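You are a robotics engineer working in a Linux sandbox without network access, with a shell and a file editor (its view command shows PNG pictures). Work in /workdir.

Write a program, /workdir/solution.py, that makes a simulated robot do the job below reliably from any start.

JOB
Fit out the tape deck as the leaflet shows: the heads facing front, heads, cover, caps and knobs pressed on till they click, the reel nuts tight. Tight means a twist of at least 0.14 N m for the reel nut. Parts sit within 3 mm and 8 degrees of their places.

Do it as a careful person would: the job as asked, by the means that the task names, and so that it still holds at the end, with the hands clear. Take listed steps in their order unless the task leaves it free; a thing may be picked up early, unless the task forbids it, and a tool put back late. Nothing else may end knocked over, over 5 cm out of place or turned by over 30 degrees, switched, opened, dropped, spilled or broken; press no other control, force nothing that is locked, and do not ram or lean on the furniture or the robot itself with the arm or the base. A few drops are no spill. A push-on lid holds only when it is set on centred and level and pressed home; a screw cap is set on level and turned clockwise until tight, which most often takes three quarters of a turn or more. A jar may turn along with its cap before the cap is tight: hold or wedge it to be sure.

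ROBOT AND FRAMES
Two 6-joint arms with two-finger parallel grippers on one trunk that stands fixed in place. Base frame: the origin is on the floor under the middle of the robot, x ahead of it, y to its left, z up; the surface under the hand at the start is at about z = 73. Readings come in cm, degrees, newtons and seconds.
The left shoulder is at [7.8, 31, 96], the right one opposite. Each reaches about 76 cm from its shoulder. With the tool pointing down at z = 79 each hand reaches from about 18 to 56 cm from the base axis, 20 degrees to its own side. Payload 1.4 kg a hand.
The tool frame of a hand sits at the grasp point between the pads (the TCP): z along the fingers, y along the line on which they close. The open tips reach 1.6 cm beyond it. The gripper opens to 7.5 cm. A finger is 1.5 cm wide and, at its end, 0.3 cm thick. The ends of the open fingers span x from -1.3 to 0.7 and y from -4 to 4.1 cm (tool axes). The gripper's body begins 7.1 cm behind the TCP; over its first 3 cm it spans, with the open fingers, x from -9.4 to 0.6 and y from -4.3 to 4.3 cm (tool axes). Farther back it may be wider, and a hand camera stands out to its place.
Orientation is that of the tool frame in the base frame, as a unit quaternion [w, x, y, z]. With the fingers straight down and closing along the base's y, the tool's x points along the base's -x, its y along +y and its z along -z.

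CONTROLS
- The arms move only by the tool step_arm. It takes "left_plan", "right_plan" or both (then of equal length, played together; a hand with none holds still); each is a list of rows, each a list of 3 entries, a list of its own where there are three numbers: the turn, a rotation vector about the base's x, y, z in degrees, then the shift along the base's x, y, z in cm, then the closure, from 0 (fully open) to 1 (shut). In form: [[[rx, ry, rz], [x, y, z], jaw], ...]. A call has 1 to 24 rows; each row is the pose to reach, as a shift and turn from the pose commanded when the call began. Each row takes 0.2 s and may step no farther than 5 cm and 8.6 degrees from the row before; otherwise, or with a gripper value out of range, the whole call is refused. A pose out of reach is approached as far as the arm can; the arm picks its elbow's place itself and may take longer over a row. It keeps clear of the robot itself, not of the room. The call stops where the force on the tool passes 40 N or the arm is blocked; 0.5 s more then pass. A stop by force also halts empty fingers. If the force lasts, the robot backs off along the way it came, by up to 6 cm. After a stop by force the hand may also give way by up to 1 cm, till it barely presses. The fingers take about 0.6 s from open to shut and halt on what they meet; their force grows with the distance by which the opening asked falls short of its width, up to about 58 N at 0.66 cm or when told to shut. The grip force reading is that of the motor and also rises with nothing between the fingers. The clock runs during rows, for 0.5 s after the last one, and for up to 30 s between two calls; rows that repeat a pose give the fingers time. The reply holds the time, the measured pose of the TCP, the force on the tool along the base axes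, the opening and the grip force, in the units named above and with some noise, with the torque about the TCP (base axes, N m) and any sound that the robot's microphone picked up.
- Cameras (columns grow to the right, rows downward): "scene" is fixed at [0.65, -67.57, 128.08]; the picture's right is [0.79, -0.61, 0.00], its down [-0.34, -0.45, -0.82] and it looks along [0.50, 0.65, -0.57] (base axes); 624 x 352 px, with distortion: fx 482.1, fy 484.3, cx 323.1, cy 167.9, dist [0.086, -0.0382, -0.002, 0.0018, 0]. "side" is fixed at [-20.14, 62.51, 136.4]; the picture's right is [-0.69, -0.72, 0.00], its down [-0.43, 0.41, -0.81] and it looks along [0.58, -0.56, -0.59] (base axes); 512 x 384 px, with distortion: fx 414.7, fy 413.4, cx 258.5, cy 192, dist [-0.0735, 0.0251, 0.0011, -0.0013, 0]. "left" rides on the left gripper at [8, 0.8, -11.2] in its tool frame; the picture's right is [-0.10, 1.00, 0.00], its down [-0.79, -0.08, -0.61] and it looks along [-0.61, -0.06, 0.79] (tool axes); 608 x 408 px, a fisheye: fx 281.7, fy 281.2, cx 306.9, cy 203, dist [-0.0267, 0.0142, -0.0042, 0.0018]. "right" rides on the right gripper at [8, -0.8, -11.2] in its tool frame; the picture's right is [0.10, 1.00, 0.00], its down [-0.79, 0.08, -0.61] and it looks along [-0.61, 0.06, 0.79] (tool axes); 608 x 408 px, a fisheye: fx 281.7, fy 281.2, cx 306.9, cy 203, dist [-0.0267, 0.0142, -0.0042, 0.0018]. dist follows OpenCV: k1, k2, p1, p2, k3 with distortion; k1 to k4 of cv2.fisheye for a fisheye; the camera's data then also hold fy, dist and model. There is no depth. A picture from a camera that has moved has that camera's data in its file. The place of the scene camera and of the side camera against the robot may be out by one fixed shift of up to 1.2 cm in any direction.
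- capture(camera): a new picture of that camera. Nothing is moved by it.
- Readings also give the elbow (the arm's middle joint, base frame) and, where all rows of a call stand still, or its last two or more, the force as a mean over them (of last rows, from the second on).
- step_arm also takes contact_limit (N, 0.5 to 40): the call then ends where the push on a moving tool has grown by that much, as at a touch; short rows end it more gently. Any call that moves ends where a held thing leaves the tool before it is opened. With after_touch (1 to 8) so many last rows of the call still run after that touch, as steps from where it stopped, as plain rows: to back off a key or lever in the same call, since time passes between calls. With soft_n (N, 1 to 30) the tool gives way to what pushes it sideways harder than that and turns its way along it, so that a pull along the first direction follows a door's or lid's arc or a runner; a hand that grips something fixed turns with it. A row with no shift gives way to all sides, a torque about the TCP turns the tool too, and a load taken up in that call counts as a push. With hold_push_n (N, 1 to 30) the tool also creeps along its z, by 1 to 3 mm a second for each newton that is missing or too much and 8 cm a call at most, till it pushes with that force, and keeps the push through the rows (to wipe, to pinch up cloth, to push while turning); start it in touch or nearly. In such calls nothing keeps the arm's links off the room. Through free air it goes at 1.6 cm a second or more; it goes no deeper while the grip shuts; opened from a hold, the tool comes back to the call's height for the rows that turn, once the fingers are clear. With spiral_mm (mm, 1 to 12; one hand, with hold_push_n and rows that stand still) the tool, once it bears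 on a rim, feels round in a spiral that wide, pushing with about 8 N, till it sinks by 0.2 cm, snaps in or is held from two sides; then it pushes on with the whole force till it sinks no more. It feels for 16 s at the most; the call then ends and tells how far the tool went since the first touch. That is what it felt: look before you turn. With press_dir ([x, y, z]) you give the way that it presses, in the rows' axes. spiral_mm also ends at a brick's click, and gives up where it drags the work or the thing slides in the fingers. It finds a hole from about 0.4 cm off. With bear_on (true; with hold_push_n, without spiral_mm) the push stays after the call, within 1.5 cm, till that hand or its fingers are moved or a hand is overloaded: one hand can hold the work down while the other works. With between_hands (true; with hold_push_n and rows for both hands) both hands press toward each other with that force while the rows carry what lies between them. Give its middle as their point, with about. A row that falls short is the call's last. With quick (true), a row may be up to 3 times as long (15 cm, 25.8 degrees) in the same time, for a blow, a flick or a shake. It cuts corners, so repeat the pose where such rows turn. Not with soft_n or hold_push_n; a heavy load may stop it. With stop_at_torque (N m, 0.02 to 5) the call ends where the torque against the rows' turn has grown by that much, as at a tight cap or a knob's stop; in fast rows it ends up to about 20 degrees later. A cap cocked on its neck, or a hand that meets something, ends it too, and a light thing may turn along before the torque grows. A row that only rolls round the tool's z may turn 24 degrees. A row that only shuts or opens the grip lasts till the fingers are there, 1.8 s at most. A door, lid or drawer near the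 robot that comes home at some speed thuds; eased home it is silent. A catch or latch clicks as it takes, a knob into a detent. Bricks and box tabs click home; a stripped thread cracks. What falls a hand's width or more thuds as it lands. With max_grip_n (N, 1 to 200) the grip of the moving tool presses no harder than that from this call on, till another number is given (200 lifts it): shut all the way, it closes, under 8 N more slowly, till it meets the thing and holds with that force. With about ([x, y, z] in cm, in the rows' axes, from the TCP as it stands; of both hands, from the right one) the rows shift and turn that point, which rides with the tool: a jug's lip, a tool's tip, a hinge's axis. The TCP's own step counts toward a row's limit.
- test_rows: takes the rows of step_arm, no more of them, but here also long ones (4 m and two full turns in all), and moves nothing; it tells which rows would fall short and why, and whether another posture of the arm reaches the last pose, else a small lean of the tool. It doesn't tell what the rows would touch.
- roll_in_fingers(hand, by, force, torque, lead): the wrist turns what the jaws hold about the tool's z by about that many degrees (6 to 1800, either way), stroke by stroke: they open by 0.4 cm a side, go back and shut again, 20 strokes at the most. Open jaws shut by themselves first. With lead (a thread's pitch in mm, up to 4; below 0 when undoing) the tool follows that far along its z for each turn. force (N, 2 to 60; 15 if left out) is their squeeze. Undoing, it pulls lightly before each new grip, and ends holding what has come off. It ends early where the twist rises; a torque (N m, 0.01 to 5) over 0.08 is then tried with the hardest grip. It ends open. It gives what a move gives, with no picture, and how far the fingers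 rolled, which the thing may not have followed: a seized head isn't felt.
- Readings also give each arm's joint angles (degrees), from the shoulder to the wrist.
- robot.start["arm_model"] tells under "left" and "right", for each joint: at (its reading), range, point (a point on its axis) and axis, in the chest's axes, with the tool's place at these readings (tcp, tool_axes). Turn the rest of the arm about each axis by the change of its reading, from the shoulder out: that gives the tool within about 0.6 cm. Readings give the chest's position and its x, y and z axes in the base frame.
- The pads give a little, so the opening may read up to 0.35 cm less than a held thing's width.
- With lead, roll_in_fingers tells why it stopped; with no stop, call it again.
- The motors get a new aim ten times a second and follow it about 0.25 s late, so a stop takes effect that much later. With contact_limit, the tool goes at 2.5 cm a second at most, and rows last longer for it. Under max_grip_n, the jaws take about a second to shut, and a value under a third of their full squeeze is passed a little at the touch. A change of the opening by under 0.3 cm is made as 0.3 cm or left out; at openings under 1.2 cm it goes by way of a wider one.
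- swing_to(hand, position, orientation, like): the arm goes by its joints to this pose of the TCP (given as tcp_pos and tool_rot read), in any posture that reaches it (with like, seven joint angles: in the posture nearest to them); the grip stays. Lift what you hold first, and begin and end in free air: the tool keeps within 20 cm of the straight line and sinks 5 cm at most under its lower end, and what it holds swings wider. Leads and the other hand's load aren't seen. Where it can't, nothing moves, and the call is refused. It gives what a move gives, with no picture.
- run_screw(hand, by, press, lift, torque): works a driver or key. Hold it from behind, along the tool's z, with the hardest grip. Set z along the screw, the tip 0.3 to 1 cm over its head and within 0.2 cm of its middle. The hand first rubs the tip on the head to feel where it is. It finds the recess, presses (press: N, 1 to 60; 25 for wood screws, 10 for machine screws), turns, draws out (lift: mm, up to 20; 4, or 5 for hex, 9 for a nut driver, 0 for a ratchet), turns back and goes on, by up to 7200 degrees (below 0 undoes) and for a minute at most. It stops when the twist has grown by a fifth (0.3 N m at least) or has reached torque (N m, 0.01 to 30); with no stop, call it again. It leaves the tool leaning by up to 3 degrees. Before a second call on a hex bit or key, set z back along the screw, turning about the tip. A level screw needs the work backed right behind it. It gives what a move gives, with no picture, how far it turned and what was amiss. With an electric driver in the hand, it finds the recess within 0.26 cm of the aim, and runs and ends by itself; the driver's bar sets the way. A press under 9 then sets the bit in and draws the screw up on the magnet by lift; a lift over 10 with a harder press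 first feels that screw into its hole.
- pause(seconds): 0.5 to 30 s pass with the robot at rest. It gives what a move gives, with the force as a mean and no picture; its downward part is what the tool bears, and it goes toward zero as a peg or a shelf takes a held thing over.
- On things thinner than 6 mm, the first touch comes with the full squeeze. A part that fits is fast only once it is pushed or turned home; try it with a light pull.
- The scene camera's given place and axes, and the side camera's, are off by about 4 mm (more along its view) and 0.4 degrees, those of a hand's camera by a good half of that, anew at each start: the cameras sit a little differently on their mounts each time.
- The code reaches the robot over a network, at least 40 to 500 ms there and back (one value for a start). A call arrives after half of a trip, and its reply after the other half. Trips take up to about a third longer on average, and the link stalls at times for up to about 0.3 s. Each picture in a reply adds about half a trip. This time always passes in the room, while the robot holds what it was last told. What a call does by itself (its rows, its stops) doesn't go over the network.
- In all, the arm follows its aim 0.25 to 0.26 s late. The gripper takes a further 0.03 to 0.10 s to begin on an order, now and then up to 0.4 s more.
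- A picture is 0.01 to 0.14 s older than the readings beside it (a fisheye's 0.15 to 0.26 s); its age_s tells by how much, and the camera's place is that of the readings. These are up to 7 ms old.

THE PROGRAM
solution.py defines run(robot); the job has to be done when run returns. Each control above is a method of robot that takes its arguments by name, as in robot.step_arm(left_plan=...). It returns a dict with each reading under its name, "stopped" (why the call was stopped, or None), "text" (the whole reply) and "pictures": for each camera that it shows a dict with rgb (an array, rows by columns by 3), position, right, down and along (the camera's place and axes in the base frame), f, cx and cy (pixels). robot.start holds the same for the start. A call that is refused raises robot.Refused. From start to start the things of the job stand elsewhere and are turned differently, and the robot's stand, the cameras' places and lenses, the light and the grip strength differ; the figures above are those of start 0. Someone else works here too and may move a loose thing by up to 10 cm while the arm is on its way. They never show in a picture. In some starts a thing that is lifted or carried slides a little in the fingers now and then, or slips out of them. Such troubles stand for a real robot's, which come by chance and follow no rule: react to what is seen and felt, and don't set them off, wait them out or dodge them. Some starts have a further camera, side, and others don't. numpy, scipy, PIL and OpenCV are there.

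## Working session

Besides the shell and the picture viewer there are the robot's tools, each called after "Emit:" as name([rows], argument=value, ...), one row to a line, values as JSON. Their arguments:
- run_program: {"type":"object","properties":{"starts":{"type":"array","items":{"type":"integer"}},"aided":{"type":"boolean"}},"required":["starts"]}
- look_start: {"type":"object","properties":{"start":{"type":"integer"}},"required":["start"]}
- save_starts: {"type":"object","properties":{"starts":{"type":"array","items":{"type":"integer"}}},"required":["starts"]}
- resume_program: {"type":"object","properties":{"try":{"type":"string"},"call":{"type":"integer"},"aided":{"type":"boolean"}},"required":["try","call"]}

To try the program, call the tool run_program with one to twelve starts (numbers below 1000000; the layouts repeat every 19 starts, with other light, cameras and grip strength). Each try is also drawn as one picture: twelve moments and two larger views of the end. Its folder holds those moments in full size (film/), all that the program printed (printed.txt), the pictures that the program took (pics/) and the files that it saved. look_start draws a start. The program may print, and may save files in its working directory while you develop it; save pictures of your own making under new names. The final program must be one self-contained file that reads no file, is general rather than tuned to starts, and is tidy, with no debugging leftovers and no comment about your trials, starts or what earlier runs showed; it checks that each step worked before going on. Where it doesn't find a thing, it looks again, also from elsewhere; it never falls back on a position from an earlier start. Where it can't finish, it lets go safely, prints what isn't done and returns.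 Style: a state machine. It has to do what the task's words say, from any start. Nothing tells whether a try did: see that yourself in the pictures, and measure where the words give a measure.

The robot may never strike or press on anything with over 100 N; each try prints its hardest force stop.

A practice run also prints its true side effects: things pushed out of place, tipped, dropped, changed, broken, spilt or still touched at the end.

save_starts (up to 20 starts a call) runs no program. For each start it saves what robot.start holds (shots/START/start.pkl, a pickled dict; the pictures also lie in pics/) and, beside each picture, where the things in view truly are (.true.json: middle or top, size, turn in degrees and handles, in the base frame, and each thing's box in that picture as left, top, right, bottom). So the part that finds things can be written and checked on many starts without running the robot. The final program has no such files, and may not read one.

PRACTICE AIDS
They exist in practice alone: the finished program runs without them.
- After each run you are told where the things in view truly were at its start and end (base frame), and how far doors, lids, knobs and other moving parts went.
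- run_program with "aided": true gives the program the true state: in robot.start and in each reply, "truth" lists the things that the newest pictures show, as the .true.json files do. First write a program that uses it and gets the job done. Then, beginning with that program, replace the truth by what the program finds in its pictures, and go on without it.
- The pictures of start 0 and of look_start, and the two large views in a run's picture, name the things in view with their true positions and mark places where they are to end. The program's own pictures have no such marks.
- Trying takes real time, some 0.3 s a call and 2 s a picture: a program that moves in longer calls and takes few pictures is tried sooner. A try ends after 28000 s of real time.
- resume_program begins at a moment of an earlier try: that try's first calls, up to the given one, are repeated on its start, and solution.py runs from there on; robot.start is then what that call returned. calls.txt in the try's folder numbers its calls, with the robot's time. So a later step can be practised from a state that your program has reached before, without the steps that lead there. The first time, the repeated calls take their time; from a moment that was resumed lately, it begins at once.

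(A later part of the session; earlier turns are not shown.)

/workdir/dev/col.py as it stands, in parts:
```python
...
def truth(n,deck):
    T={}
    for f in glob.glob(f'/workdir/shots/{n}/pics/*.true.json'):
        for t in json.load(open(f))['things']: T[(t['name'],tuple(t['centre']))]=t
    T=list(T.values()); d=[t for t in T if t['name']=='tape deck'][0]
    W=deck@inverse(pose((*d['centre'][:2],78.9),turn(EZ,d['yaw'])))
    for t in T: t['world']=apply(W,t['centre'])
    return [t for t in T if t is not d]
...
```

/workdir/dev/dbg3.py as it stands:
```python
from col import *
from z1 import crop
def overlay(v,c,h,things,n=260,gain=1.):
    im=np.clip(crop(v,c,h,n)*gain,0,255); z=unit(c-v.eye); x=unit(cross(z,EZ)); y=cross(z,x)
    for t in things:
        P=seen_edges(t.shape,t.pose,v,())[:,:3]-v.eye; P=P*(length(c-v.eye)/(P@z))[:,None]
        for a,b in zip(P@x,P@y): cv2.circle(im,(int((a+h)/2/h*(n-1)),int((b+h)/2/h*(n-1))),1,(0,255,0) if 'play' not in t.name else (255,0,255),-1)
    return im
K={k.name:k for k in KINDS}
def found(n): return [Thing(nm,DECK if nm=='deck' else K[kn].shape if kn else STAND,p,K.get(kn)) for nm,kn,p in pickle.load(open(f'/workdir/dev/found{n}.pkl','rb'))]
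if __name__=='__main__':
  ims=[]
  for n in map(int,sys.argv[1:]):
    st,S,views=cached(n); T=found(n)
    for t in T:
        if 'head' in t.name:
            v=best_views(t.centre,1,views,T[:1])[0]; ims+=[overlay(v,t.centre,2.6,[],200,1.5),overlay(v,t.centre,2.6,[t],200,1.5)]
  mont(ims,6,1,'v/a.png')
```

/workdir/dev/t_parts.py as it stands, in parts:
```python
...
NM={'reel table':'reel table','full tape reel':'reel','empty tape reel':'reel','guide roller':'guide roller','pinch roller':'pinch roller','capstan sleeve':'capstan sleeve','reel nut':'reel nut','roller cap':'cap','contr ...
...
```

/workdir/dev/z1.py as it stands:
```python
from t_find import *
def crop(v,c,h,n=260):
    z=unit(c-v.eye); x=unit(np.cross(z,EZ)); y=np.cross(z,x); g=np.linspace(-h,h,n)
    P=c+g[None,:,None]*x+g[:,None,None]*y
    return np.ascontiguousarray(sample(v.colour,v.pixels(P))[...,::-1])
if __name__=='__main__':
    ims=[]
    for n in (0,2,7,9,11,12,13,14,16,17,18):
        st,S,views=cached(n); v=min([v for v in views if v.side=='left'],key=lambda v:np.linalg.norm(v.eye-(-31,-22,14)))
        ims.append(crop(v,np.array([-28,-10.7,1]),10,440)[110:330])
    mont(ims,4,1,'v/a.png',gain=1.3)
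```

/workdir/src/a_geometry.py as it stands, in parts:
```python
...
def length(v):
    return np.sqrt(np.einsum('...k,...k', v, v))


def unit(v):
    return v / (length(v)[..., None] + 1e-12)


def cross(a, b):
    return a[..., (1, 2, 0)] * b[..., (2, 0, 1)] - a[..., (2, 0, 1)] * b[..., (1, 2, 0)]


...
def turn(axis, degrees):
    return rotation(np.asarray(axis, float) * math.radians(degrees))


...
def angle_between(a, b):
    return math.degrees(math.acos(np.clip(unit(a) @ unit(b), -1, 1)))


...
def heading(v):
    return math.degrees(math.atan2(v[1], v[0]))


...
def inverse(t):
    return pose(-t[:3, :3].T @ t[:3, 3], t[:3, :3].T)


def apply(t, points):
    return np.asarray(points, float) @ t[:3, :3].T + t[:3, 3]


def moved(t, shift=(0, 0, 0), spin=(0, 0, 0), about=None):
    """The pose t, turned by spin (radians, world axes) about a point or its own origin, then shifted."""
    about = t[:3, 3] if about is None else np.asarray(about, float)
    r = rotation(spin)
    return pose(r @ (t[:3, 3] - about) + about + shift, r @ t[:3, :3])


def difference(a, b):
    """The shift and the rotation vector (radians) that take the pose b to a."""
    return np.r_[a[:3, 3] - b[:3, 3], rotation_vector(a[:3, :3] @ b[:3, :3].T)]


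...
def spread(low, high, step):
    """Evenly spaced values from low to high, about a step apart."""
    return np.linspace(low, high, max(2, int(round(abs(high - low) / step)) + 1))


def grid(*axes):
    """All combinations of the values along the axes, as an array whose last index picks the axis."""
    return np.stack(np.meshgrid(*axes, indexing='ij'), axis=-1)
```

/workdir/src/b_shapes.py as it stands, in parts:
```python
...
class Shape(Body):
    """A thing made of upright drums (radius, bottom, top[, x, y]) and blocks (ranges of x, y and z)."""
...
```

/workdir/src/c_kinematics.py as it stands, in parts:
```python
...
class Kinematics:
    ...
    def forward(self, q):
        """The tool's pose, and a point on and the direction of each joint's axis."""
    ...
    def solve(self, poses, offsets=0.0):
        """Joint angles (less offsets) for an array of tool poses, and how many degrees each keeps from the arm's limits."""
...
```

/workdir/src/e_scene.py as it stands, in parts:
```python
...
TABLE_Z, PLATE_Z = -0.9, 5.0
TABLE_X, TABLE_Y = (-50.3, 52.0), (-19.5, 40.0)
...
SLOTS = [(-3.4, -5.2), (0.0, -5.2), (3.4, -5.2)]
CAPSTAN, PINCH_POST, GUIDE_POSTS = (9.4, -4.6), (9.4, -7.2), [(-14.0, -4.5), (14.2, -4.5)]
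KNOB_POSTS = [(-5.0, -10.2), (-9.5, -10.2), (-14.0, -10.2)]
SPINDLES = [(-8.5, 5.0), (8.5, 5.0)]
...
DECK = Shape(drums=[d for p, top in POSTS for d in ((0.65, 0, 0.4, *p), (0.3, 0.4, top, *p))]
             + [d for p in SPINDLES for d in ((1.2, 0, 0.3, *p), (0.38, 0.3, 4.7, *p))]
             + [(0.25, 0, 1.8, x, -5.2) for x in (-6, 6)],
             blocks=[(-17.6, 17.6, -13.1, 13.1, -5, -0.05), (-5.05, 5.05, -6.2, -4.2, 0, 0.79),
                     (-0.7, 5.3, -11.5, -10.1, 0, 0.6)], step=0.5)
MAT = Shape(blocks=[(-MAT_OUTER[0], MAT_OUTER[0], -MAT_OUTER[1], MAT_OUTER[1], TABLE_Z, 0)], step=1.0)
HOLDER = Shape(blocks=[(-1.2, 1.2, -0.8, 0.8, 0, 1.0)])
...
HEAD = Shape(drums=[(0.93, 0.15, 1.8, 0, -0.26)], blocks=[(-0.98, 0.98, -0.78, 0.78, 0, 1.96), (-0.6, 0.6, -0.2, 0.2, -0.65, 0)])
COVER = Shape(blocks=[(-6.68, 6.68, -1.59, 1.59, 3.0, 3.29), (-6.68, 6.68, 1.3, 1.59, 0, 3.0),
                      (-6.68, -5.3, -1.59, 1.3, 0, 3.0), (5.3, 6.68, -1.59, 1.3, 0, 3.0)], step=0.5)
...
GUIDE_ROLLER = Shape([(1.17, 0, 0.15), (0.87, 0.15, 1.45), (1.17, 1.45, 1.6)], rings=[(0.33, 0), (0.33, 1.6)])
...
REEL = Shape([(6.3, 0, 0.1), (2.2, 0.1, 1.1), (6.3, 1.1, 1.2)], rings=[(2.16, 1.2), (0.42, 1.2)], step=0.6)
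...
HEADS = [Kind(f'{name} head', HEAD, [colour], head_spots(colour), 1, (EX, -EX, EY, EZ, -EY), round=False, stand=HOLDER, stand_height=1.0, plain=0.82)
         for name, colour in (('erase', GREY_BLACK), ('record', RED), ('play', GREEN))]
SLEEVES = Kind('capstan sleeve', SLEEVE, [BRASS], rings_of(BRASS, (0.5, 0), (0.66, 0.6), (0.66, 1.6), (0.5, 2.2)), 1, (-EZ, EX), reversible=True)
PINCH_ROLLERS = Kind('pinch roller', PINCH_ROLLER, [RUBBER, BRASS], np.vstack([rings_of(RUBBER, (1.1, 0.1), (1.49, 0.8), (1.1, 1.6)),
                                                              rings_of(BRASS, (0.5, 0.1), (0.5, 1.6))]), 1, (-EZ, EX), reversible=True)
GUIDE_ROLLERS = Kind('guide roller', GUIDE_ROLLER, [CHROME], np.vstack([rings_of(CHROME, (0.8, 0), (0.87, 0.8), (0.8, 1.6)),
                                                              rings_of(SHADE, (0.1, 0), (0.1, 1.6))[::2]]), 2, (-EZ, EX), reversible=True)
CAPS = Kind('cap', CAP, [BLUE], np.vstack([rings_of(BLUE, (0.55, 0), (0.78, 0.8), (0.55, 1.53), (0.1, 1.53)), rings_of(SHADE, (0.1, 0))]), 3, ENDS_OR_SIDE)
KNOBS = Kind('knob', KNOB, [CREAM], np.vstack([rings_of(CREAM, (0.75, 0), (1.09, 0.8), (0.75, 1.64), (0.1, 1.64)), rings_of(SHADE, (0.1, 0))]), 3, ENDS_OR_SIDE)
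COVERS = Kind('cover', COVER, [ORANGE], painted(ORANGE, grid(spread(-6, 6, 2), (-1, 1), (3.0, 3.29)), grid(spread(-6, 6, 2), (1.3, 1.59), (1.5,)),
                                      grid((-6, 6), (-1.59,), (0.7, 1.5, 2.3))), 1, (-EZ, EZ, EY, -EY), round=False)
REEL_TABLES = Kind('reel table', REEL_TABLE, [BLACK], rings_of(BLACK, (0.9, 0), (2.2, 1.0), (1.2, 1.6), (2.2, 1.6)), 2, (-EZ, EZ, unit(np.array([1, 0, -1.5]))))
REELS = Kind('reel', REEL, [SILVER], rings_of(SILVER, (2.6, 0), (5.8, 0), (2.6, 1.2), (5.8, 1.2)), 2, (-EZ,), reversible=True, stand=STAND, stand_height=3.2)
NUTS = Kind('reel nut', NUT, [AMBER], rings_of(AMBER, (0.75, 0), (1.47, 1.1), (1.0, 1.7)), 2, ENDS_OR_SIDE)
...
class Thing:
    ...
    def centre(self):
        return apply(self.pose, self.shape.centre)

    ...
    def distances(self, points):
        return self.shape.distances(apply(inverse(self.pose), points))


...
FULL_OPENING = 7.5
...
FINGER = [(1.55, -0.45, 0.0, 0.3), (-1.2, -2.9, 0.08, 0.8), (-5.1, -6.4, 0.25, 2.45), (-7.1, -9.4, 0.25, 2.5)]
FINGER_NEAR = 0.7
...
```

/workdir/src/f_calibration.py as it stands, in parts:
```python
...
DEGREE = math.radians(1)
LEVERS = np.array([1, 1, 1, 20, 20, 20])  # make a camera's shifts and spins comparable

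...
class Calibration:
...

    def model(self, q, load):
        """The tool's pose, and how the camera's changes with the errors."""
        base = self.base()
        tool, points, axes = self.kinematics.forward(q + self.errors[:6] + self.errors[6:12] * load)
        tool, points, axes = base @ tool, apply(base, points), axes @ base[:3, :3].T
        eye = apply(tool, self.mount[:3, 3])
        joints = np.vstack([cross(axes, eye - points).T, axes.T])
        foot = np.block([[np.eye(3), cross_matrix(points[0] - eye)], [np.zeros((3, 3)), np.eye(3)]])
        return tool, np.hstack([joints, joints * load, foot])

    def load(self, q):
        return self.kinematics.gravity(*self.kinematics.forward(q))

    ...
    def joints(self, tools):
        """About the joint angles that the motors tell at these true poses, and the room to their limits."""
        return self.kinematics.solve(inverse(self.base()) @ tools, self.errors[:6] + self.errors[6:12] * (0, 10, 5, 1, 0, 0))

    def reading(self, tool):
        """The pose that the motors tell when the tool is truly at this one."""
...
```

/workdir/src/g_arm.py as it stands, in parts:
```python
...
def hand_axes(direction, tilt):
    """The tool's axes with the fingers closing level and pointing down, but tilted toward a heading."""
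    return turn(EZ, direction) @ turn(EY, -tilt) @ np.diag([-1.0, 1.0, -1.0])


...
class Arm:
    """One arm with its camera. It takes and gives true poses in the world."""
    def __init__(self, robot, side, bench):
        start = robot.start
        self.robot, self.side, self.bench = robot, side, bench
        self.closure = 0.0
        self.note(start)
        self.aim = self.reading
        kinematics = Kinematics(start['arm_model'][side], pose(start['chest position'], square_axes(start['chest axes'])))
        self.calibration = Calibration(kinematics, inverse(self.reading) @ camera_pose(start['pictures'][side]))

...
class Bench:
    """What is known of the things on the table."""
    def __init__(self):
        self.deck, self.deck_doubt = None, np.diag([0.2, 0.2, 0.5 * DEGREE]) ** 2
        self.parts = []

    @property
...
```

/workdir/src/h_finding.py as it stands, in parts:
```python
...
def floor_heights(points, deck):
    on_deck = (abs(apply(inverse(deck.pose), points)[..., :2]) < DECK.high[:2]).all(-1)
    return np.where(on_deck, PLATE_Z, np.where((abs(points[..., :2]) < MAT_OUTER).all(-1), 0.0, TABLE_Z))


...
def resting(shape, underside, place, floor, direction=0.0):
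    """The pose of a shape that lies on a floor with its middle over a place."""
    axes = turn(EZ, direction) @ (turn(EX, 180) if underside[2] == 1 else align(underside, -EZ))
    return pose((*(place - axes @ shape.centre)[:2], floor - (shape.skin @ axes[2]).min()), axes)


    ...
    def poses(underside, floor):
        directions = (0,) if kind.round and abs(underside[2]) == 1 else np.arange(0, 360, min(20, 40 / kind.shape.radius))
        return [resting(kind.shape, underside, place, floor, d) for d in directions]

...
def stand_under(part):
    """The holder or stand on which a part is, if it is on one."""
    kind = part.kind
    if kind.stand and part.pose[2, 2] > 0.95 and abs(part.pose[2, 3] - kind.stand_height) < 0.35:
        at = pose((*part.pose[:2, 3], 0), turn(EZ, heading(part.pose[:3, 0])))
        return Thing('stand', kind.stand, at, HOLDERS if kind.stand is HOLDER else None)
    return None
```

```bash
cd /workdir; cat > src/i_planning.py <<'E'


# ---------------------------------------------------------------------------------------------- room to move

# The table and the mat are sunk a little here, since the fingers have to come near them.
ROOM = Thing('room', Shape(blocks=[(*TABLE_X, *TABLE_Y, -5, TABLE_Z - 0.3), (*MAT.blocks[0, :2].ravel(), -5, -0.3),
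                                   (-60, -52.0, -4, 40, -5, 90), (-60, -50.5, -4, 4, -5, 90), (-30, 30, 20, 40, -5, 27)], step=50), np.eye(4))
TRUNK = Shape([(5.5, 78, 101, 6, y) for y in (-30, 30)], [(-9, 16, -42, 42, 78, 88)], step=50)  # in the base frame
BULK = Shape(blocks=[(-9.4, 10.2, -4.3, 4.3, -24, -6), (-6.4, 0.7, -4.6, 4.6, -6, 1.5)], step=50)  # of a hand, in its tool's frame
LOWEST_CORNERS = np.array([(0.7, 0, 1.55), (-0.45, 0, 1.55), (-9.4, 0, -6.6), (10.5, 0, -11.1)])


def balls(points, radius):
    points = np.reshape(points, (-1, 3))
    return np.c_[points, np.full(len(points), radius)]


def finger_balls():
    """Small balls along the faces of a finger whose inner face is at y = 0."""
    parts = []
    for (a, b), step in zip(itertools.pairwise(np.array(FINGER)), (0.35, 0.7, 1.0)):
        for z, far, inner, outer in a + np.outer(spread(0, 1, step / (a[0] - b[0])), b - a):
            parts.append(balls(grid(spread(far, FINGER_NEAR, step), (inner, outer), (z,)), 0.4 * (step - 0.35)))
    return np.vstack(parts)


FINGER_BALLS = finger_balls()
PALM_BALLS = np.vstack([balls(grid(spread(-8.7, 0, 1.25), spread(-3.6, 3.6, 1.2), (-7.2, -8.4, -9.6)), 0.9),
                        balls(grid(spread(-2, 7.5, 1.0), (-0.6, 0.6), (-12.6,)), 1.0),
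                        balls(grid((8.0, 9.5), (-1.3, 0, 1.3), (-12.1, -13.0)), 1.0), balls(grid((-4.4,), (0,), (-12, -14.5, -17)), 3.4)])


def arm_balls(arm, q, opening):
    """Balls that fill the hand and the forearm at some joint angles, as rows of a place in the world and a radius."""
    tool, points, _ = arm.calibration.frames(q)
    finger = FINGER_BALLS + (0, opening / 2, 0, 0)
    hand, wrist = np.vstack([finger, finger * (1, -1, 1, 1), PALM_BALLS]), apply(tool, (-4.4, 0, -16.6))
    return np.vstack([np.c_[apply(tool, hand[:, :3]), hand[:, 3]], balls(wrist + 5.5 * unit(points[4] - wrist), 3.8),
                      balls(points[3], 4.5), balls(np.linspace(points[2], points[3], 6), 3.5)])


def clearance(filling, things, most=2.0):
    """The gap between a set of balls and the nearest of the things, up to a most."""
    for thing in things:
        near = filling[length(filling[:, :3] - thing.centre) < thing.shape.radius + filling[:, 3] + most]
        if len(near):
            most = min(most, (thing.distances(near[:, :3]) - near[:, 3]).min())
    return most


def obstacles(arm, *but):
    others = [Thing('hand', BULK, other.tool) for other in arm.bench.arms if other is not arm]
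    return [t for t in arm.bench.things if t not in but] + others + [ROOM, Thing('trunk', TRUNK, arm.calibration.base())]


def strain(arm, tools):
    """How awkward each of an array of tool poses is for an arm; infinite where it can't take it."""
    q, room = arm.calibration.joints(tools)
    wrist = np.degrees(q[:, 4:] - arm.calibration.kinematics.limits[4:].mean(1)) / (75, 130)
    return np.where(room > 1.5, np.interp(room, (1.5, 4, 10), (2.5, 0.7, 0)) + 0.7 * length(wrist) ** 2, np.inf)


def way_to(arm, tool, load=None):
    """Joint angles through which the arm gets to a tool pose clear of all things, as low as may be, or None.

    The load is what the hand holds, as a thing whose pose is given in the tool's frame.
    """
    things, opening = obstacles(arm), max(arm.opening, (1 - arm.closure) * FULL_OPENING)
    kinematics = arm.calibration.kinematics

    def gap(q):
        carried = [balls(apply(arm.calibration.frames(q)[0] @ load.pose, load.shape.skin), 0)] if load else []
        return clearance(np.vstack([arm_balls(arm, q, opening), *carried]), things)

    def raised(q, height):
        at, points, axes = kinematics.forward(q)
        slope = cross(axes[1], at[:3, 3] - points[1])[2]
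        return np.clip(q + np.eye(6)[1] * height / slope, *(kinematics.limits + (DEGREE, -DEGREE)).T)

    start, goal = kinematics.solve([arm.reading, arm.calibration.reading(tool)])[0]
    home = arm.calibration.joints(arm.calibration.base() @ pose((36, 22 * arm.hand_side, 103), hand_axes(0, 10)))[0][0]
    ways = [[]] + [[raised(start, a), raised(goal, b)] for a, b in ((4, 4), (9, 1), (1, 9), (9, 9), (15, 15))]
    ways += [[raised(start, height), home, raised(goal, height)] for height in (0, 6, 12)]
    ends = [(kinematics.forward(q)[0], gap(q)) for q in (start, goal)]
    for way in ways:
        corners = [start, *way, goal]
        steps = [q for a, b in itertools.pairwise(corners) for q in np.linspace(a, b, 2 + int(abs(b - a).max() / (3.5 * DEGREE)))[1:]]
        if all(gap(q) > min([1.5] + [0.8 * free - 0.1 + 0.15 * length(difference(kinematics.forward(q)[0], at) * LEVERS) for at, free in ends])
               for q in steps):
            return corners[1:]
    return None


def viewpoint(arm, place, distance, unlike=(), more=()):
    """A tool pose from which the arm's camera sees a place well, and otherwise than from some eye points, or None."""
    foot = apply(arm.calibration.base(), arm.calibration.kinematics.points[0])
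    tools, costs = [], []
    for swivel, tilt, lean in itertools.product(range(-80, 81, 20), range(-30, 41, 10), (-25, 0, 25)):
        axes = hand_axes(heading(place - foot) + swivel, tilt) @ turn(EZ, lean * 0) @ turn(EX, lean)
        sight_line = axes @ unit(np.array([-0.33, 0, 1]))
        for farther in (0, 3, 6, 10, 15):
            eye = place - (distance + farther) * sight_line
            tools.append(pose(eye - axes @ arm.calibration.mount[:3, 3], axes))
            costs.append(0.12 * farther + ((angle_between(sight_line, -EZ) - 22) / 25) ** 2 + abs(lean) / 80
                         + sum(2 * math.exp(-(angle_between(eye - place, other - place) / 22) ** 2) for other in unlike))
    tools, things = np.array(tools), obstacles(arm) + list(more)
    costs = costs + 0.5 * strain(arm, tools)
    for k in np.argsort(costs)[:150]:
        if np.isfinite(costs[k]) and clearance(arm_balls(arm, arm.calibration.joints(tools[k])[0][0], FULL_OPENING), things) > 1.6:
            return tools[k]
    return None


# ---------------------------------------------------------------------------------------------- planning grasps

PLAY = 0.8  # by how much the fingers open wider than a part, at the least
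RISE = 3.5  # how far hand and part move away from a place before they travel
BITES = [((0.1, 0, 1.05), 0.0), ((0.35, 0, 1.25), 0.15), ((0.1, 0, 1.5), 0.5), ((0.0, 0, 1.8), 1.3)]  # a part's middle in the tool's frame, and its cost


@dataclass
class Grasp:
    tool: np.ndarray  # in the part's frame
    width: float
    cost: float


def pinches(middle, closing, width, angles, cost=0.0):
    """Grasps that close along an axis through a point, from directions round that axis."""
    start = -EZ if closing[2] == 0 else EX
    axes = [turn(closing, angle) @ np.c_[cross(closing, start), closing, start] for angle in angles]
    return [Grasp(pose(middle - r @ bite, r), width, cost + extra) for r in axes for bite, extra in BITES]


@functools.cache
def grasps_of(kind):
    shape, all_round = kind.shape, range(0, 360, 10)
    if shape is REEL:
        return [Grasp(pose((-5.6, 0, 0.6), np.c_[side * EY, side * EZ, EX]), 1.2, 0.0) for side in (-1, 1)]
    if shape is HEAD:
        sides = [((0, 0, 0.95), EX, 1.96, 0.0), ((0, -0.2, 0.98), EY, 1.97, 0.4), ((0, 0, 0.655), EZ, 2.61, 1.0)]
        return [g for middle, axis, width, cost in sides for sign in (-1, 1) for g in pinches(middle, sign * axis, width, all_round, cost)]
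    if shape is COVER:
        return [g for sign in (-1, 1) for g in pinches((0, 0, 2.1), sign * EY, 3.18, all_round)]
    radius = shape.high[0]
    ends = [z for r, z0, z1, _, _ in shape.drums if r > radius - 0.05 for z in (z0, z1)]
    return pinches((0, 0, (min(ends) + max(ends)) / 2), EY, 2 * radius, all_round)


@dataclass
class Site:
    """A place where a part is or may be put, with the poses that are as good as one another there."""
    part: Thing
    rise: float = 0.0  # how far it has to go straight up to come free
    seat: 'Seat' = None
    tilts: tuple = (0,)  # of a reel
    drops: tuple = (0,)  # from how far above it may be let slide into place

    def __post_init__(self):
        kind, at = self.part.kind, self.part.pose
        spins = np.arange(0, 360, 5 if kind is REELS else 15) if kind.round else (0,)
        flips = (0, 180) if kind.reversible and kind is not REELS else (0,)
        choices = list(itertools.product(spins, flips, self.tilts, self.drops))
        self.poses = np.array([at @ pose(drop * EZ, turn(EZ, spin)) @ moved(np.eye(4), spin=flip * DEGREE * EX, about=kind.shape.centre)
                               @ moved(np.eye(4), spin=tilt * DEGREE * EY, about=(0, 0, 0.6) if self.seat else (-2.4, 0, 0))
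                               for spin, flip, tilt, drop in choices])
        self.costs = np.array([(tilt / 9) ** 2 * (4 if self.seat else 1) + 0.5 * drop for _, _, tilt, drop in choices])
        self.floor = at[2, 3] if at[2, 2] > 0.99 and self.rise else apply(at, kind.shape.skin)[:, 2].min()


@dataclass
class Stop:
    """How a hand stands at a site, and by which shifts it comes and goes there, empty and loaded."""
    site: Site
    pose: np.ndarray  # the part's
    tool: np.ndarray
    opening: float
    empty_way: list
    loaded_way: list
    cost: float


@dataclass
class Leg:
    """One carry of a part."""
    arm: Arm
    grasp: Grasp
    start: Stop
    end: Stop


def rough_costs(arm, site, grasps):
    """What each pose of a site (rows) with each grasp (columns) costs, but for the things around."""
    tools = site.poses[:, None] @ np.array([g.tool for g in grasps])
    costs, tools = np.full(tools.shape[:2], np.inf), tools.reshape(-1, 4, 4)
    if site.part.kind is REELS:
        extra = np.zeros(len(tools))
    else:
        heights = (tools[:, 2, :3] @ LOWEST_CORNERS.T + tools[:, 2, 3:]) - site.floor
        tilts = np.degrees(np.arctan2(-tools[:, 2, 0], -tools[:, 2, 2]))
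        extra = np.interp(heights[:, :2].min(1), (0.15, 0.35), (0.8, 0)) + 3 * abs(tools[:, 2, 1]) + ((tilts - 12) / 50) ** 2
        extra[(heights[:, :2].min(1) < 0.15) | (heights.min(1) < (-2.5 if site.seat else 0)) | (abs(tools[:, 2, 1]) > 0.2)] = np.inf
    fit = np.isfinite(extra)
    if fit.any():
        costs.ravel()[fit] = extra[fit] + np.maximum(strain(arm, tools[fit]), 0.6 * strain(arm, pose(max(RISE, site.rise + 1) * EZ) @ tools[fit]))
    return costs + site.costs[:, None]


def tightness(gap):
    return np.interp(gap, (-0.2, 0.1, 0.3, 0.6), (7, 2, 0.6, 0), left=np.inf)


def stop_at(arm, site, at, grasp, part):
    """Works out the room that a hand has at a site where it holds the part at a pose, and its ways there."""
    tool, things = at @ grasp.tool, obstacles(arm, part)
    q, own = arm.calibration.joints(tool)[0][0], Thing(part.name, part.shape, at)
    empty, loaded = arm_balls(arm, q, grasp.width + PLAY), np.vstack([arm_balls(arm, q, grasp.width), balls(apply(at, part.shape.skin), 0)])
    gap = clearance(empty, things)
    if gap < -0.2:
        return Stop(site, at, tool, 0, [], [], np.inf)
    things = [t for t in things if clearance(loaded, [t], 9) < 9]

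    def best(ways, filling, things):
        rated = []
        for way in ways:
            shifts = [s for a, b in itertools.pairwise([0 * EZ, *way]) for s in np.linspace(a, b, 4)[1:] if length(s) > 0.9]
            cost = tightness(min(clearance(filling + (*s, 0), things, 0.6) for s in shifts)) + 0.3 * bool(rated)
            rated.append((cost, way))
            if cost < 0.7:
                break
        return min(rated, key=first)

    slants = [[RISE * (EZ + 0.4 * side)] for side in (0 * EX, EX, -EX, -EY, EY)]
    back = unit(tool[:3, 2] * (-1, -1, 0))
    empty_ways = [[3 * back, 3 * back + RISE * EZ], [3 * back + EZ]] if part.kind is REELS else [slants[0], [RISE * unit(EZ - 2 * tool[:3, 2])], *slants[1:]]
    empty_cost, empty_way = best(empty_ways, empty, things + [own] * (part.kind is not REELS))
    if site.rise:
        loaded_cost, loaded_way = 0, [max(RISE * (site.seat is None), site.rise + 1) * EZ]
    else:
        loaded_cost, loaded_way = best(slants, loaded, things)
    wider = max(more for more in (0, 0.4, 0.8) if clearance(arm_balls(arm, q, grasp.width + PLAY + more), things) > min(gap, 0.5) - 0.01)
    opening = grasp.width + PLAY + wider + 1.2 * (part.kind is REELS and not site.seat)
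    return Stop(site, at, tool, min(opening, FULL_OPENING), empty_way, loaded_way, max(tightness(gap), empty_cost, loaded_cost) + 0.3 * (0.8 - wider))


def route(arms, part, sites, shunned):
    """The cheapest carries from the first site to the second, by way of any of the others, and their cost.

    Tool poses like the shunned ones, which have failed before, cost more.
    """
    grasps, stops = grasps_of(part.kind), {}
    costs = [np.array([rough_costs(arm, site, grasps) + 0.25 for arm in arms]) for site in sites]
    for site, cost in zip(sites[:2], costs):
        tools = site.poses[:, None] @ np.array([g.tool for g in grasps])
        for tool in shunned:
            cost += 1.5 * np.exp(-np.sum((tools - tool)[..., :3, :] ** 2 * (4, 4, 4, 0.1), axis=(2, 3)))
    least, own = np.array([c.min(1) for c in costs]), np.array([g.cost for g in grasps]) + 2.5
    for _ in range(500):
        to_go = np.where(np.arange(len(sites)) == 1, 0, np.inf)
        for _ in range(3 if len(sites) > 2 else 1):
            arrivals = least + to_go[:, None, None]
            departures = least + arrivals.min(0) + own
            to_go = np.minimum(to_go, departures.min((1, 2)))
        if not np.isfinite(to_go[0]):
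            break
        keys, here = [], 0
        while here != 1 and len(keys) < 8:
            a, g = np.unravel_index(np.argmin(departures[here]), least.shape[1:])
            there = np.argmin(arrivals[:, a, g])
            keys, here = keys + [(s, a, np.argmin(costs[s][a, :, g]), g) for s in (here, there)], there
        if here == 1 and all(key in stops for key in keys):
            return [Leg(arms[k[1]], grasps[k[3]], stops[k], stops[end]) for k, end in zip(keys[::2], keys[1::2])], to_go[0]
        for s, a, v, g in set(keys) - set(stops):
            stop = stops[s, a, v, g] = stop_at(arms[a], sites[s], sites[s].poses[v], grasps[g], part)
            costs[s][a, v, g] += stop.cost - 0.25
            least[s, a, g] = costs[s][a, :, g].min()
    return None, np.inf


def free_sites(bench, part):
    """Sites on the mat and on the deck's plate where a part can be put down to be taken anew."""
    kind, size = part.kind, min(part.shape.high[:2])
    places = grid(spread(-40, 40, 1), spread(-12, 12, 1), (0,)).reshape(-1, 3)
    places[:, 2] = floor_heights(places, bench.deck)
    things = [t for t in bench.things if t is not part]
    rims = abs(abs(apply(inverse(bench.deck.pose), places)[:, :2]) - DECK.high[:2])
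    free = np.min([t.distances(places + 1.3 * EZ) if t is not bench.deck else POSTS_ONLY.distances(apply(inverse(t.pose), places + 1.3 * EZ))
                   for t in things], axis=0)
    free = np.minimum(free, np.where(places[:, 2] > 0, rims.min(1) + 1.5, bench.deck.distances(places)))
    spots = []
    for k in np.argsort(-free):
        if free[k] > size + 2 and len(spots) < 12 and all(length(places[k] - other) > 6 for other in spots):
            spots.append(places[k])
    undersides = {HEAD: (EX, -EX, EY), COVER: (-EZ, EY)}.get(part.shape, (-EZ,) + (EX,) * int(part.pose[2, 2] < -0.5 and not kind.reversible))
    sites = []
    for spot, underside in itertools.product(spots, undersides):
        for direction in (0,) if kind.round and underside[2] else range(0, 360, 30):
            lying = Thing(part.name, part.shape, resting(part.shape, underside, spot, spot[2], direction), kind)
            skin = apply(lying.pose, part.shape.skin)
            if (floor_heights(skin, bench.deck) == spot[2]).all() and clearance(balls(skin + 1.5 * EZ, 0), things) > 1:
                sites.append(Site(lying))
    return sites


def site_of(part):
    """The site where a loose part is."""
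    return Site(part, rise=1.0 * bool(stand_under(part)), tilts=(2, 5, 8, 11, 14) if part.kind is REELS else (0,))


def plan(bench, part, start, goal, shunned):
    """The carries that take a part from one site to another, or None."""
    legs, cost = route(bench.arms, part, [start, goal], shunned)
    if cost > 7 and part.kind is not REELS:
        legs, cost = min((legs, cost), route(bench.arms, part, [start, goal, *free_sites(bench, part)], shunned), key=lambda found: found[1])
    return legs, cost


# ---------------------------------------------------------------------------------------------- the leaflet

@dataclass(eq=False)
class Seat:
    """Where a part belongs on the deck."""
    name: str
    kind: Kind
    place: tuple  # x, y and z in the deck's frame
    entry: float  # how far above that the part meets its post or slot
    clicks: bool = False
    part: Thing = None

    def pose(self, bench):
        return bench.deck.pose @ pose(self.place)

    def site(self, bench):
        options = dict(tilts=(0, 2, 4), drops=(0.2, 0.7, 1.2)) if self.kind is REELS else {}
        return Site(Thing(self.name, self.kind.shape, self.pose(bench), self.kind), self.entry, self, **options)


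def leaflet():
    """The steps in their order; within a step the order is free."""
    sides, roller_posts = ('left', 'right'), {'pinch': PINCH_POST, 'left guide': GUIDE_POSTS[0], 'right guide': GUIDE_POSTS[1]}
    return [[Seat(kind.name, kind, (*slot, 0.8), 0.65, True) for kind, slot in zip(HEADS, SLOTS)],
            [Seat('capstan sleeve', SLEEVES, (*CAPSTAN, 0.4), 1.8)],
            [Seat(f'{name} roller', PINCH_ROLLERS if name == 'pinch' else GUIDE_ROLLERS, (*post, 0.3 if name == 'pinch' else 0.4), 2.8)
             for name, post in roller_posts.items()],
            [Seat(f'cap of the {name} roller', CAPS, (*post, 2.05), 1.15, True) for name, post in roller_posts.items()],
            [Seat('head cover', COVERS, (*SLOTS[1], 0), 1.8, True)],
            [Seat(f'knob {k + 1}', KNOBS, (*post, 0.4), 1.1, True) for k, post in enumerate(KNOB_POSTS)],
            [Seat(f'{side} reel table', REEL_TABLES, (*at, 0.3), 4.4) for side, at in zip(sides, SPINDLES)],
            [Seat(f'{name} reel', REELS, (*at, 1.9), 2.8) for name, at in zip(('full', 'empty'), SPINDLES)],
            [Seat(f'{side} reel nut', NUTS, (*at, 3.1), 1.6) for side, at in zip(sides, SPINDLES)]]
E
python - <<'E'
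s=open('/workdir/src/f_calibration.py').read()
s=s.replace('''    def model(self, q, load):
        """The tool's pose, and how the camera's changes with the errors."""
        base = self.base()
        tool, points, axes = self.kinematics.forward(q + self.errors[:6] + self.errors[6:12] * load)
        tool, points, axes = base @ tool, apply(base, points), axes @ base[:3, :3].T
''','''    def frames(self, q, load=USUAL_LOAD):
        """The tool's pose and the joints' axes in the world."""
        base = self.base()
        tool, points, axes = self.kinematics.forward(q + self.errors[:6] + self.errors[6:12] * load)
        return base @ tool, apply(base, points), axes @ base[:3, :3].T

    def model(self, q, load):
        """The tool's pose, and how the camera's changes with the errors."""
        tool, points, axes = self.frames(q, load)
''').replace("* (0, 10, 5, 1, 0, 0))","* USUAL_LOAD)").replace("LEVERS = np.array","USUAL_LOAD = np.array([0, 10, 5, 1, 0, 0])  # N m on the joints\nLEVERS = np.array")
open('/workdir/src/f_calibration.py','w').write(s)
s=open('/workdir/src/g_arm.py').read()
s=s.replace("        self.closure = 0.0\n","        self.closure, self.hand_side = 0.0, 1 if side == 'left' else -1\n").replace("        self.parts = []\n","        self.parts, self.arms = [], []\n")
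open('/workdir/src/g_arm.py','w').write(s)
s=open('/workdir/src/e_scene.py').read()
s=s.replace("MAT = Shape(","POSTS_ONLY = Shape(DECK.drums, DECK.blocks[1:].reshape(-1, 6), step=5)\nMAT = Shape(")
open('/workdir/src/e_scene.py','w').write(s)
E
cat > dev/t_plan.py <<'E'
from dbg3 import *
from t_parts import NM
SV=pickle.load(open('/workdir/dev/surveys.pkl','rb'))
class FakeRobot:
    def __init__(s,st): s.start=st
def scene(n):
    S=SV[n]; st=pickle.load(open(glob.glob(f'/workdir/runs/00[67]_start{n}/log.pkl')[0],'rb'))[0]
    bench=Bench(); T=found(n); bench.deck=T[0]; bench.parts=T[1:]
    for t in truth(n,S['deck']):
        if t['name']=='guide roller':
            g=min([p for p in bench.parts if p.kind is GUIDE_ROLLERS],key=lambda p:length(p.centre-t['world']))
            if length(g.centre-t['world'])>1:
                g=min([p for p in bench.parts if p.kind is GUIDE_ROLLERS and all(length(p.centre-u['world'])>1 for u in truth(n,S['deck']))],key=lambda p:0)
                g.pose=resting(GUIDE_ROLLER,EX if t['tilt']>80 else -EZ,t['world'],TABLE_Z,t.get('yaw',0))
    bench.parts+=[stand_under(p) for p in bench.parts if p.kind and stand_under(p) and not any(length(q.centre-stand_under(p).centre)<.5 for q in bench.parts)]
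    for side in ('left','right'):
        a=Arm(FakeRobot(st),side,bench); c=a.calibration; c.stand=S['base'][side]; c.errors=S['errors'][side].copy(); c.errors[12:]=0; c.mount=S['mount'][side]; bench.arms.append(a)
        a.reading=pose((27,a.hand_side*38,97),hand_axes(0,0))
    return bench
def desc(stop):
    t=stop.tool; return 'h%.0f t%.0f c%.1f'%(heading(-t[:3,0]) if abs(t[2,1])<.5 else heading(t[:3,2]),np.degrees(np.arctan2(-t[2,0],-t[2,2])) if abs(t[2,1])<.5 else np.degrees(np.arcsin(-t[2,2])),stop.cost)
def test(n,steps=range(9),verbose=False):
    bench=scene(n); out=[]; T0=time.time()
    for k,step in enumerate(leaflet()):
        step=sorted(step,key=lambda s:min(p.pose[2,2] for p in bench.parts if p.kind is s.kind)>.9) if k==0 else step
        for seat in step:
            c=[p for p in bench.parts if p.kind is seat.kind and not hasattr(p,'done')]
            part=min(c,key=lambda p:p.centre[0]) if seat.kind is REELS or seat.place[0]<0 else max(c,key=lambda p:p.centre[0])
            if k in steps:
                t0=time.time(); legs,cost=plan(bench,part,site_of(part),seat.site(bench),[])
                if verbose or cost>6.5:
                    out.append('  %s %s T%.0f: %.1f %.1fs '%(seat.name,part.centre[:2].round(0),angle_between(part.pose[:3,2],EZ),cost,time.time()-t0)+' | '.join('%s w%.2f %s > %s %s'%(l.arm.side[0],l.grasp.width,desc(l.start),desc(l.end),l.end.pose[:2,3].round(0) if not l.end.site.seat else '') for l in legs or []))
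            part.pose=seat.pose(bench); part.done=True
    print(n,'%.0fs'%(time.time()-T0),*['\n'+o for o in out],flush=True)
if __name__=='__main__':
    for n in sys.argv[2:]: test(int(n),eval(sys.argv[1]),len(sys.argv)==3)
E
timeout 500 python dev/t_plan.py 'range(9)' 0
```

```text
0 31s 
  record head [-25. -10.] T90: 12.7 7.0s l w2.61 h145 t0 c1.1 > h120 t0 c0.0 [14. -9.] | r w1.97 h-150 t-40 c0.4 > h180 t50 c0.4  
  erase head [-22. -11.] T0: 3.7 0.4s l w1.96 h95 t10 c0.4 > h90 t10 c0.7  
  play head [-34. -11.] T0: 3.7 0.4s l w1.96 h91 t10 c0.4 > h90 t10 c0.7  
  capstan sleeve [24. -6.] T0: 3.3 3.6s r w1.32 h120 t10 c0.4 > h135 t10 c0.4  
  pinch roller [23.  9.] T0: 3.4 1.3s r w2.98 h105 t10 c0.4 > h105 t10 c0.4  
  left guide roller [-27.   3.] T0: 3.5 4.3s l w2.34 h135 t20 c0.4 > h75 t20 c0.4  
  right guide roller [ 31. -17.] T0: 3.6 2.3s r w2.34 h90 t0 c0.4 > h120 t0 c0.4  
  cap of the pinch roller [ 28. -11.] T0: 3.4 1.0s r w1.56 h105 t10 c0.4 > h120 t10 c0.4  
  cap of the left guide roller [-28.  -4.] T0: 3.4 0.8s l w1.56 h90 t10 c0.4 > h75 t10 c0.4  
  cap of the right guide roller [ 22. -11.] T0: 3.4 1.2s r w1.56 h105 t10 c0.4 > h120 t10 c0.4  
  head cover [40. -7.] T0: 7.2 1.4s r w3.18 h90 t20 c0.4 > h150 t20 c0.4 [3. 1.] | l w3.18 h150 t10 c0.4 > h-0 t10 c0.4  
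  knob 1 [-41. -11.] T0: 3.4 1.2s l w2.18 h120 t10 c0.4 > h75 t10 c0.4  
  knob 2 [-40.  -4.] T0: 3.4 1.0s l w2.18 h105 t10 c0.4 > h60 t10 c0.4  
  knob 3 [-34.  -4.] T0: 3.4 1.3s l w2.18 h105 t10 c0.4 > h75 t10 c0.4  
  left reel table [-23.  10.] T0: 3.1 0.4s l w5.40 h92 t20 c0.3 > h75 t20 c0.3  
  right reel table [29.  1.] T0: 2.9 0.6s r w5.40 h60 t20 c0.1 > h120 t20 c0.0  
  full reel [-35.   8.] T0: 6.4 0.4s l w1.20 h74 t8 c0.0 > h25 t2 c0.4  
  empty reel [36.  8.] T0: 5.4 0.9s r w1.20 h135 t5 c0.0 > h165 t2 c0.4  
  left reel nut [-23.   3.] T0: 3.2 0.7s l w2.94 h90 t10 c0.3 > h75 t10 c0.3  
  right reel nut [23.  2.] T0: 3.3 0.7s r w2.94 h105 t20 c0.3 > h120 t20 c0.3 
```

```bash
cd /workdir; python - <<'E'
s=open('/workdir/src/i_planning.py').read()
s=s.replace('''    def best(ways, filling, things):''','''    def best(ways, filling, own):''').replace('''            cost = tightness(min(clearance(filling + (*s, 0), things, 0.6) for s in shifts)) + 0.3 * bool(rated)
''','''            gaps = [min(clearance(filling + (*s, 0), things, 0.6), clearance(filling + (*s, 0), own, 0.4) + 0.25) for s in shifts]
            cost = tightness(min(gaps)) + 0.3 * bool(rated)
''').replace("best(empty_ways, empty, things + [own] * (part.kind is not REELS))","best(empty_ways, empty, [own] * (part.kind is not REELS))").replace("best(slants, loaded, things)","best(slants, loaded, [])")
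open('/workdir/src/i_planning.py','w').write(s)
E
(timeout 550 python dev/t_plan.py 'range(9)' 0 1 2 3 4 5 6 7 8 9 > /tmp/a.txt 2>&1 &) ; timeout 550 python dev/t_plan.py 'range(9)' 10 11 12 13 14 15 16 17 18 > /tmp/b.txt 2>&1; sleep 10; cat /tmp/a.txt /tmp/b.txt
```

```text
0 14s 
  record head [-25. -10.] T90: 11.9 8.0s l w2.61 h145 t30 c1.2 > h120 t30 c0.0 [14. -9.] | r w1.97 h-150 t-40 c0.0 > h180 t50 c0.1 
1 6s
2 14s 
  erase head [39.  6.] T177: 18.1 3.5s r w1.96 h126 t52 c5.9 > h-150 t-40 c0.0 [ 13. -10.] | r w1.96 h30 t-30 c0.2 > h90 t60 c0.5  
  full reel [-36.   8.] T0: 6.6 0.6s l w1.20 h70 t8 c0.4 > h20 t2 c0.1 
3 6s 
  full reel [-35.   8.] T0: 6.7 2.0s l w1.20 h115 t8 c0.6 > h5 t2 c0.4 
4 9s 
  left reel table [-26.  12.] T0: 6.6 4.0s l w5.40 h48 t40 c3.2 > h75 t40 c0.0 
5 27s 
  full reel [-35.   8.] T0: 6.6 1.4s l w1.20 h73 t11 c0.0 > h15 t2 c0.4 
6 7s 
  full reel [-36.   8.] T0: 7.0 0.5s l w1.20 h70 t8 c0.4 > h25 t2 c0.4 
7 24s 
  record head [-28. -14.] T91: 10.8 3.5s r w1.97 h123 t39 c0.3 > h30 t40 c0.0 [ 14. -11.] | r w1.97 h30 t-40 c0.0 > h-180 t50 c0.1  
  left reel table [-27.   9.] T0: 9.0 9.8s l w5.40 h103 t40 c5.8 > h60 t40 c0.0  
  right reel table [26. 12.] T0: 6.5 4.2s r w5.40 h137 t40 c3.2 > h105 t40 c0.0 
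10 11s 
  full reel [-35.   8.] T0: 6.8 1.6s l w1.20 h74 t11 c0.0 > h15 t2 c0.4 
11 27s 
  play head [-34.  -8.] T90: 10.3 3.8s l w2.61 h77 t10 c0.2 > h120 t10 c0.3 [ 14. -11.] | r w1.97 h30 t-30 c0.5 > h180 t60 c0.1 
12 14s 
  play head [-35. -12.] T90: 10.7 4.4s l w1.97 h91 t-10 c1.0 > h30 t-10 c0.0 [  2. -11.] | r w1.97 h-150 t-30 c0.5 > h86 t60 c0.1  
  full reel [-35.   8.] T0: 8.1 2.1s r w1.20 h147 t14 c0.3 > h176 t2 c0.3 
13 11s 
  record head [-26. -11.] T90: 10.7 4.3s l w2.61 h137 t0 c0.8 > h120 t0 c0.0 [ 14. -11.] | r w1.97 h30 t-40 c0.0 > h180 t50 c0.1 
14 8s 
  record head [-29. -12.] T90: 10.2 3.8s l w2.61 h72 t10 c0.5 > h120 t10 c0.0 [14. -9.] | r w1.97 h-150 t-40 c0.0 > h180 t50 c0.1 
15 7s
16 12s 
  erase head [-24.  -9.] T90: 17.5 5.9s l w2.61 h168 t30 c0.2 > h30 t30 c0.0 [ 15. -10.] | r w2.61 h-150 t-40 c0.0 > h120 t50 c0.5 [ 13. -10.] | r w1.96 h30 t-30 c0.2 > h90 t60 c0.5 
17 20s 
  erase head [32.  5.] T90: inf 3.2s  
  record head [-25. -11.] T90: 17.0 3.8s l w2.61 h55 t50 c0.0 > h-150 t-40 c0.2 [-25. -13.] | l w2.61 h30 t10 c0.0 > h120 t10 c0.0 [-24. -12.] | l w1.97 h-150 t-40 c0.2 > h-0 t50 c0.1  
  head cover [40. -7.] T0: 7.1 0.5s r w3.18 h90 t10 c0.0 > h-0 t10 c0.0 [ 27. -11.] | r w3.18 h-180 t40 c0.0 > h180 t40 c0.0  
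  left reel table [-26.  11.] T0: 8.1 5.7s l w5.40 h92 t40 c4.9 > h75 t40 c0.0 
18 8s 
  play head [-32.  -9.] T92: 10.4 3.4s l w1.97 h165 t12 c0.9 > h30 t10 c0.0 [14. -9.] | r w1.97 h-150 t-30 c0.5 > h180 t60 c0.1 
```

```bash
cd /workdir; tail -12 /tmp/a.txt; cat dev/stiff.py; ls runs | tail -14; python - <<'E'
import pickle
for n in range(19):
    s=pickle.load(open(f'/workdir/shots/{n}/start.pkl','rb')); print(n,s['left_tcp_pos'],s['right_tcp_pos'],end=' ; ')
E
```

```text
  full reel [-35.   8.] T0: 6.6 1.4s l w1.20 h73 t11 c0.0 > h15 t2 c0.4 
6 7s 
  full reel [-36.   8.] T0: 7.0 0.5s l w1.20 h70 t8 c0.4 > h25 t2 c0.4 
7 24s 
  record head [-28. -14.] T91: 10.8 3.5s r w1.97 h123 t39 c0.3 > h30 t40 c0.0 [ 14. -11.] | r w1.97 h30 t-40 c0.0 > h-180 t50 c0.1  
  left reel table [-27.   9.] T0: 9.0 9.8s l w5.40 h103 t40 c5.8 > h60 t40 c0.0  
  right reel table [26. 12.] T0: 6.5 4.2s r w5.40 h137 t40 c3.2 > h105 t40 c0.0 
8 27s 
  full reel [-35.   8.] T0: 7.3 0.5s l w1.20 h72 t8 c0.0 > h1 t4 c0.1  
  empty reel [35.  8.] T0: 7.0 2.5s l w1.20 h73 t11 c0.3 > h21 t4 c0.2 
9 8s 
  erase head [-25. -11.] T90: 15.4 2.4s l w1.97 h6 t40 c0.6 > h120 t40 c0.1 [-14.   1.] | l w2.61 h30 t30 c0.0 > h90 t30 c0.0 [-13.   2.] | l w1.97 h180 t-30 c0.5 > h-0 t60 c0.1 
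import sys; sys.path.insert(0,'/workdir/dev')
from lib import *; load(globals(),'g')
np.set_printoptions(suppress=True,precision=2,linewidth=200)
def toolp(o,side):
    q=o[side+'_tool_rot']; return pose(o[side+'_tcp_pos'],Rotation.from_quat(q[1:]+q[:1]).as_matrix())
def series(run,side):
    c=calls(run); st=c[0][2]; K=Kinematics(st['arm_model'][side],pose(st['chest position'],square_axes(st['chest axes'])))
    cmd=toolp(st,side); out=[]
    for name,kw,o in c[1:]:
        if name!='step_arm' or side+'_plan' not in kw: continue
        if o['stopped'] or 'hold_push_n' in kw or 'reach' in o['text']: break
        r=kw[side+'_plan'][-1]; cmd=moved(cmd,r[1],np.radians(r[0]))
        q=K.solve(toolp(o,side))[0][0]; t,p,a=K.forward(q)
        J=np.vstack([np.cross(a,t[:3,3]-p).T/100,a.T])
        out.append((K.solve(cmd)[0][0]-q,J.T@np.r_[o[side+'_ft_force'],o[side+'_wrist_torque']],J))
    return out
if __name__=='__main__':
  for run,side in (('009_start0','right'),('009_start38','right'),('009_start38','left'),('010_start0','right'),('011_start38','left')):
    s=series(run,side)
    if len(s)<5: continue
    L=np.array([x[0] for x in s]); T=np.array([x[1] for x in s])
    k=-(L*T).sum(0)/(L*L).sum(0); print(run,side,len(s),'k Nm/rad',k,'corr',np.array([np.corrcoef(L[:,j],T[:,j])[0,1] for j in range(6)]),'lag sd',np.degrees(L.std(0)))
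    J=s[-1][2]; C=J@np.diag(1/k)@J.T; print(C[:3,:3]*1000,'mm/N')
007_start18
008_start0
008_start19
009_start0
009_start38
010_start0
011_start0
011_start19
011_start38
011_start57
012_start0
012_start19
012_start57
012_start76
0 [27.42, 44.13, 97.59] [29.12, -16.28, 103.1] ; 1 [31.24, 11.72, 97.76] [29.34, -15.96, 101.9] ; 2 [27.68, 43.74, 97.52] [29.73, -15.08, 101.2] ; 3 [30.51, 38.1, 97.4] [34.1, -31.66, 97.75] ; 4 [27.51, 44.12, 102.61] [29.16, -16.19, 100.01] ; 5 [29.66, 39.92, 97.41] [29.54, -26.24, 97.72] ; 6 [28.01, 43.15, 97.48] [30.08, -14.54, 101.72] ; 7 [30.72, 37.39, 97.63] [32.28, -35.91, 97.73] ; 8 [28.27, 43.32, 97.72] [33.05, -21.54, 97.86] ; 9 [30.76, 37.37, 97.53] [28.74, -27.03, 102.24] ; 10 [30.02, 39.47, 97.58] [27.4, -28.39, 97.71] ; 11 [29.63, 15.31, 100.96] [30.04, -14.61, 97.75] ; 12 [30.1, 39.1, 99.88] [30.66, -24.92, 97.82] ; 13 [27.52, 43.84, 101.02] [28.67, -17.0, 101.38] ; 14 [31.03, 12.18, 97.77] [33.99, -20.14, 97.75] ; 15 [26.13, 45.66, 102.01] [25.73, -46.42, 97.55] ; 16 [29.43, 40.41, 97.61] [32.21, -22.78, 97.74] ; 17 [28.66, 42.94, 97.66] [35.48, -26.86, 97.76] ; 18 [30.06, 14.7, 97.72] [30.76, -13.24, 97.79] ; 
```

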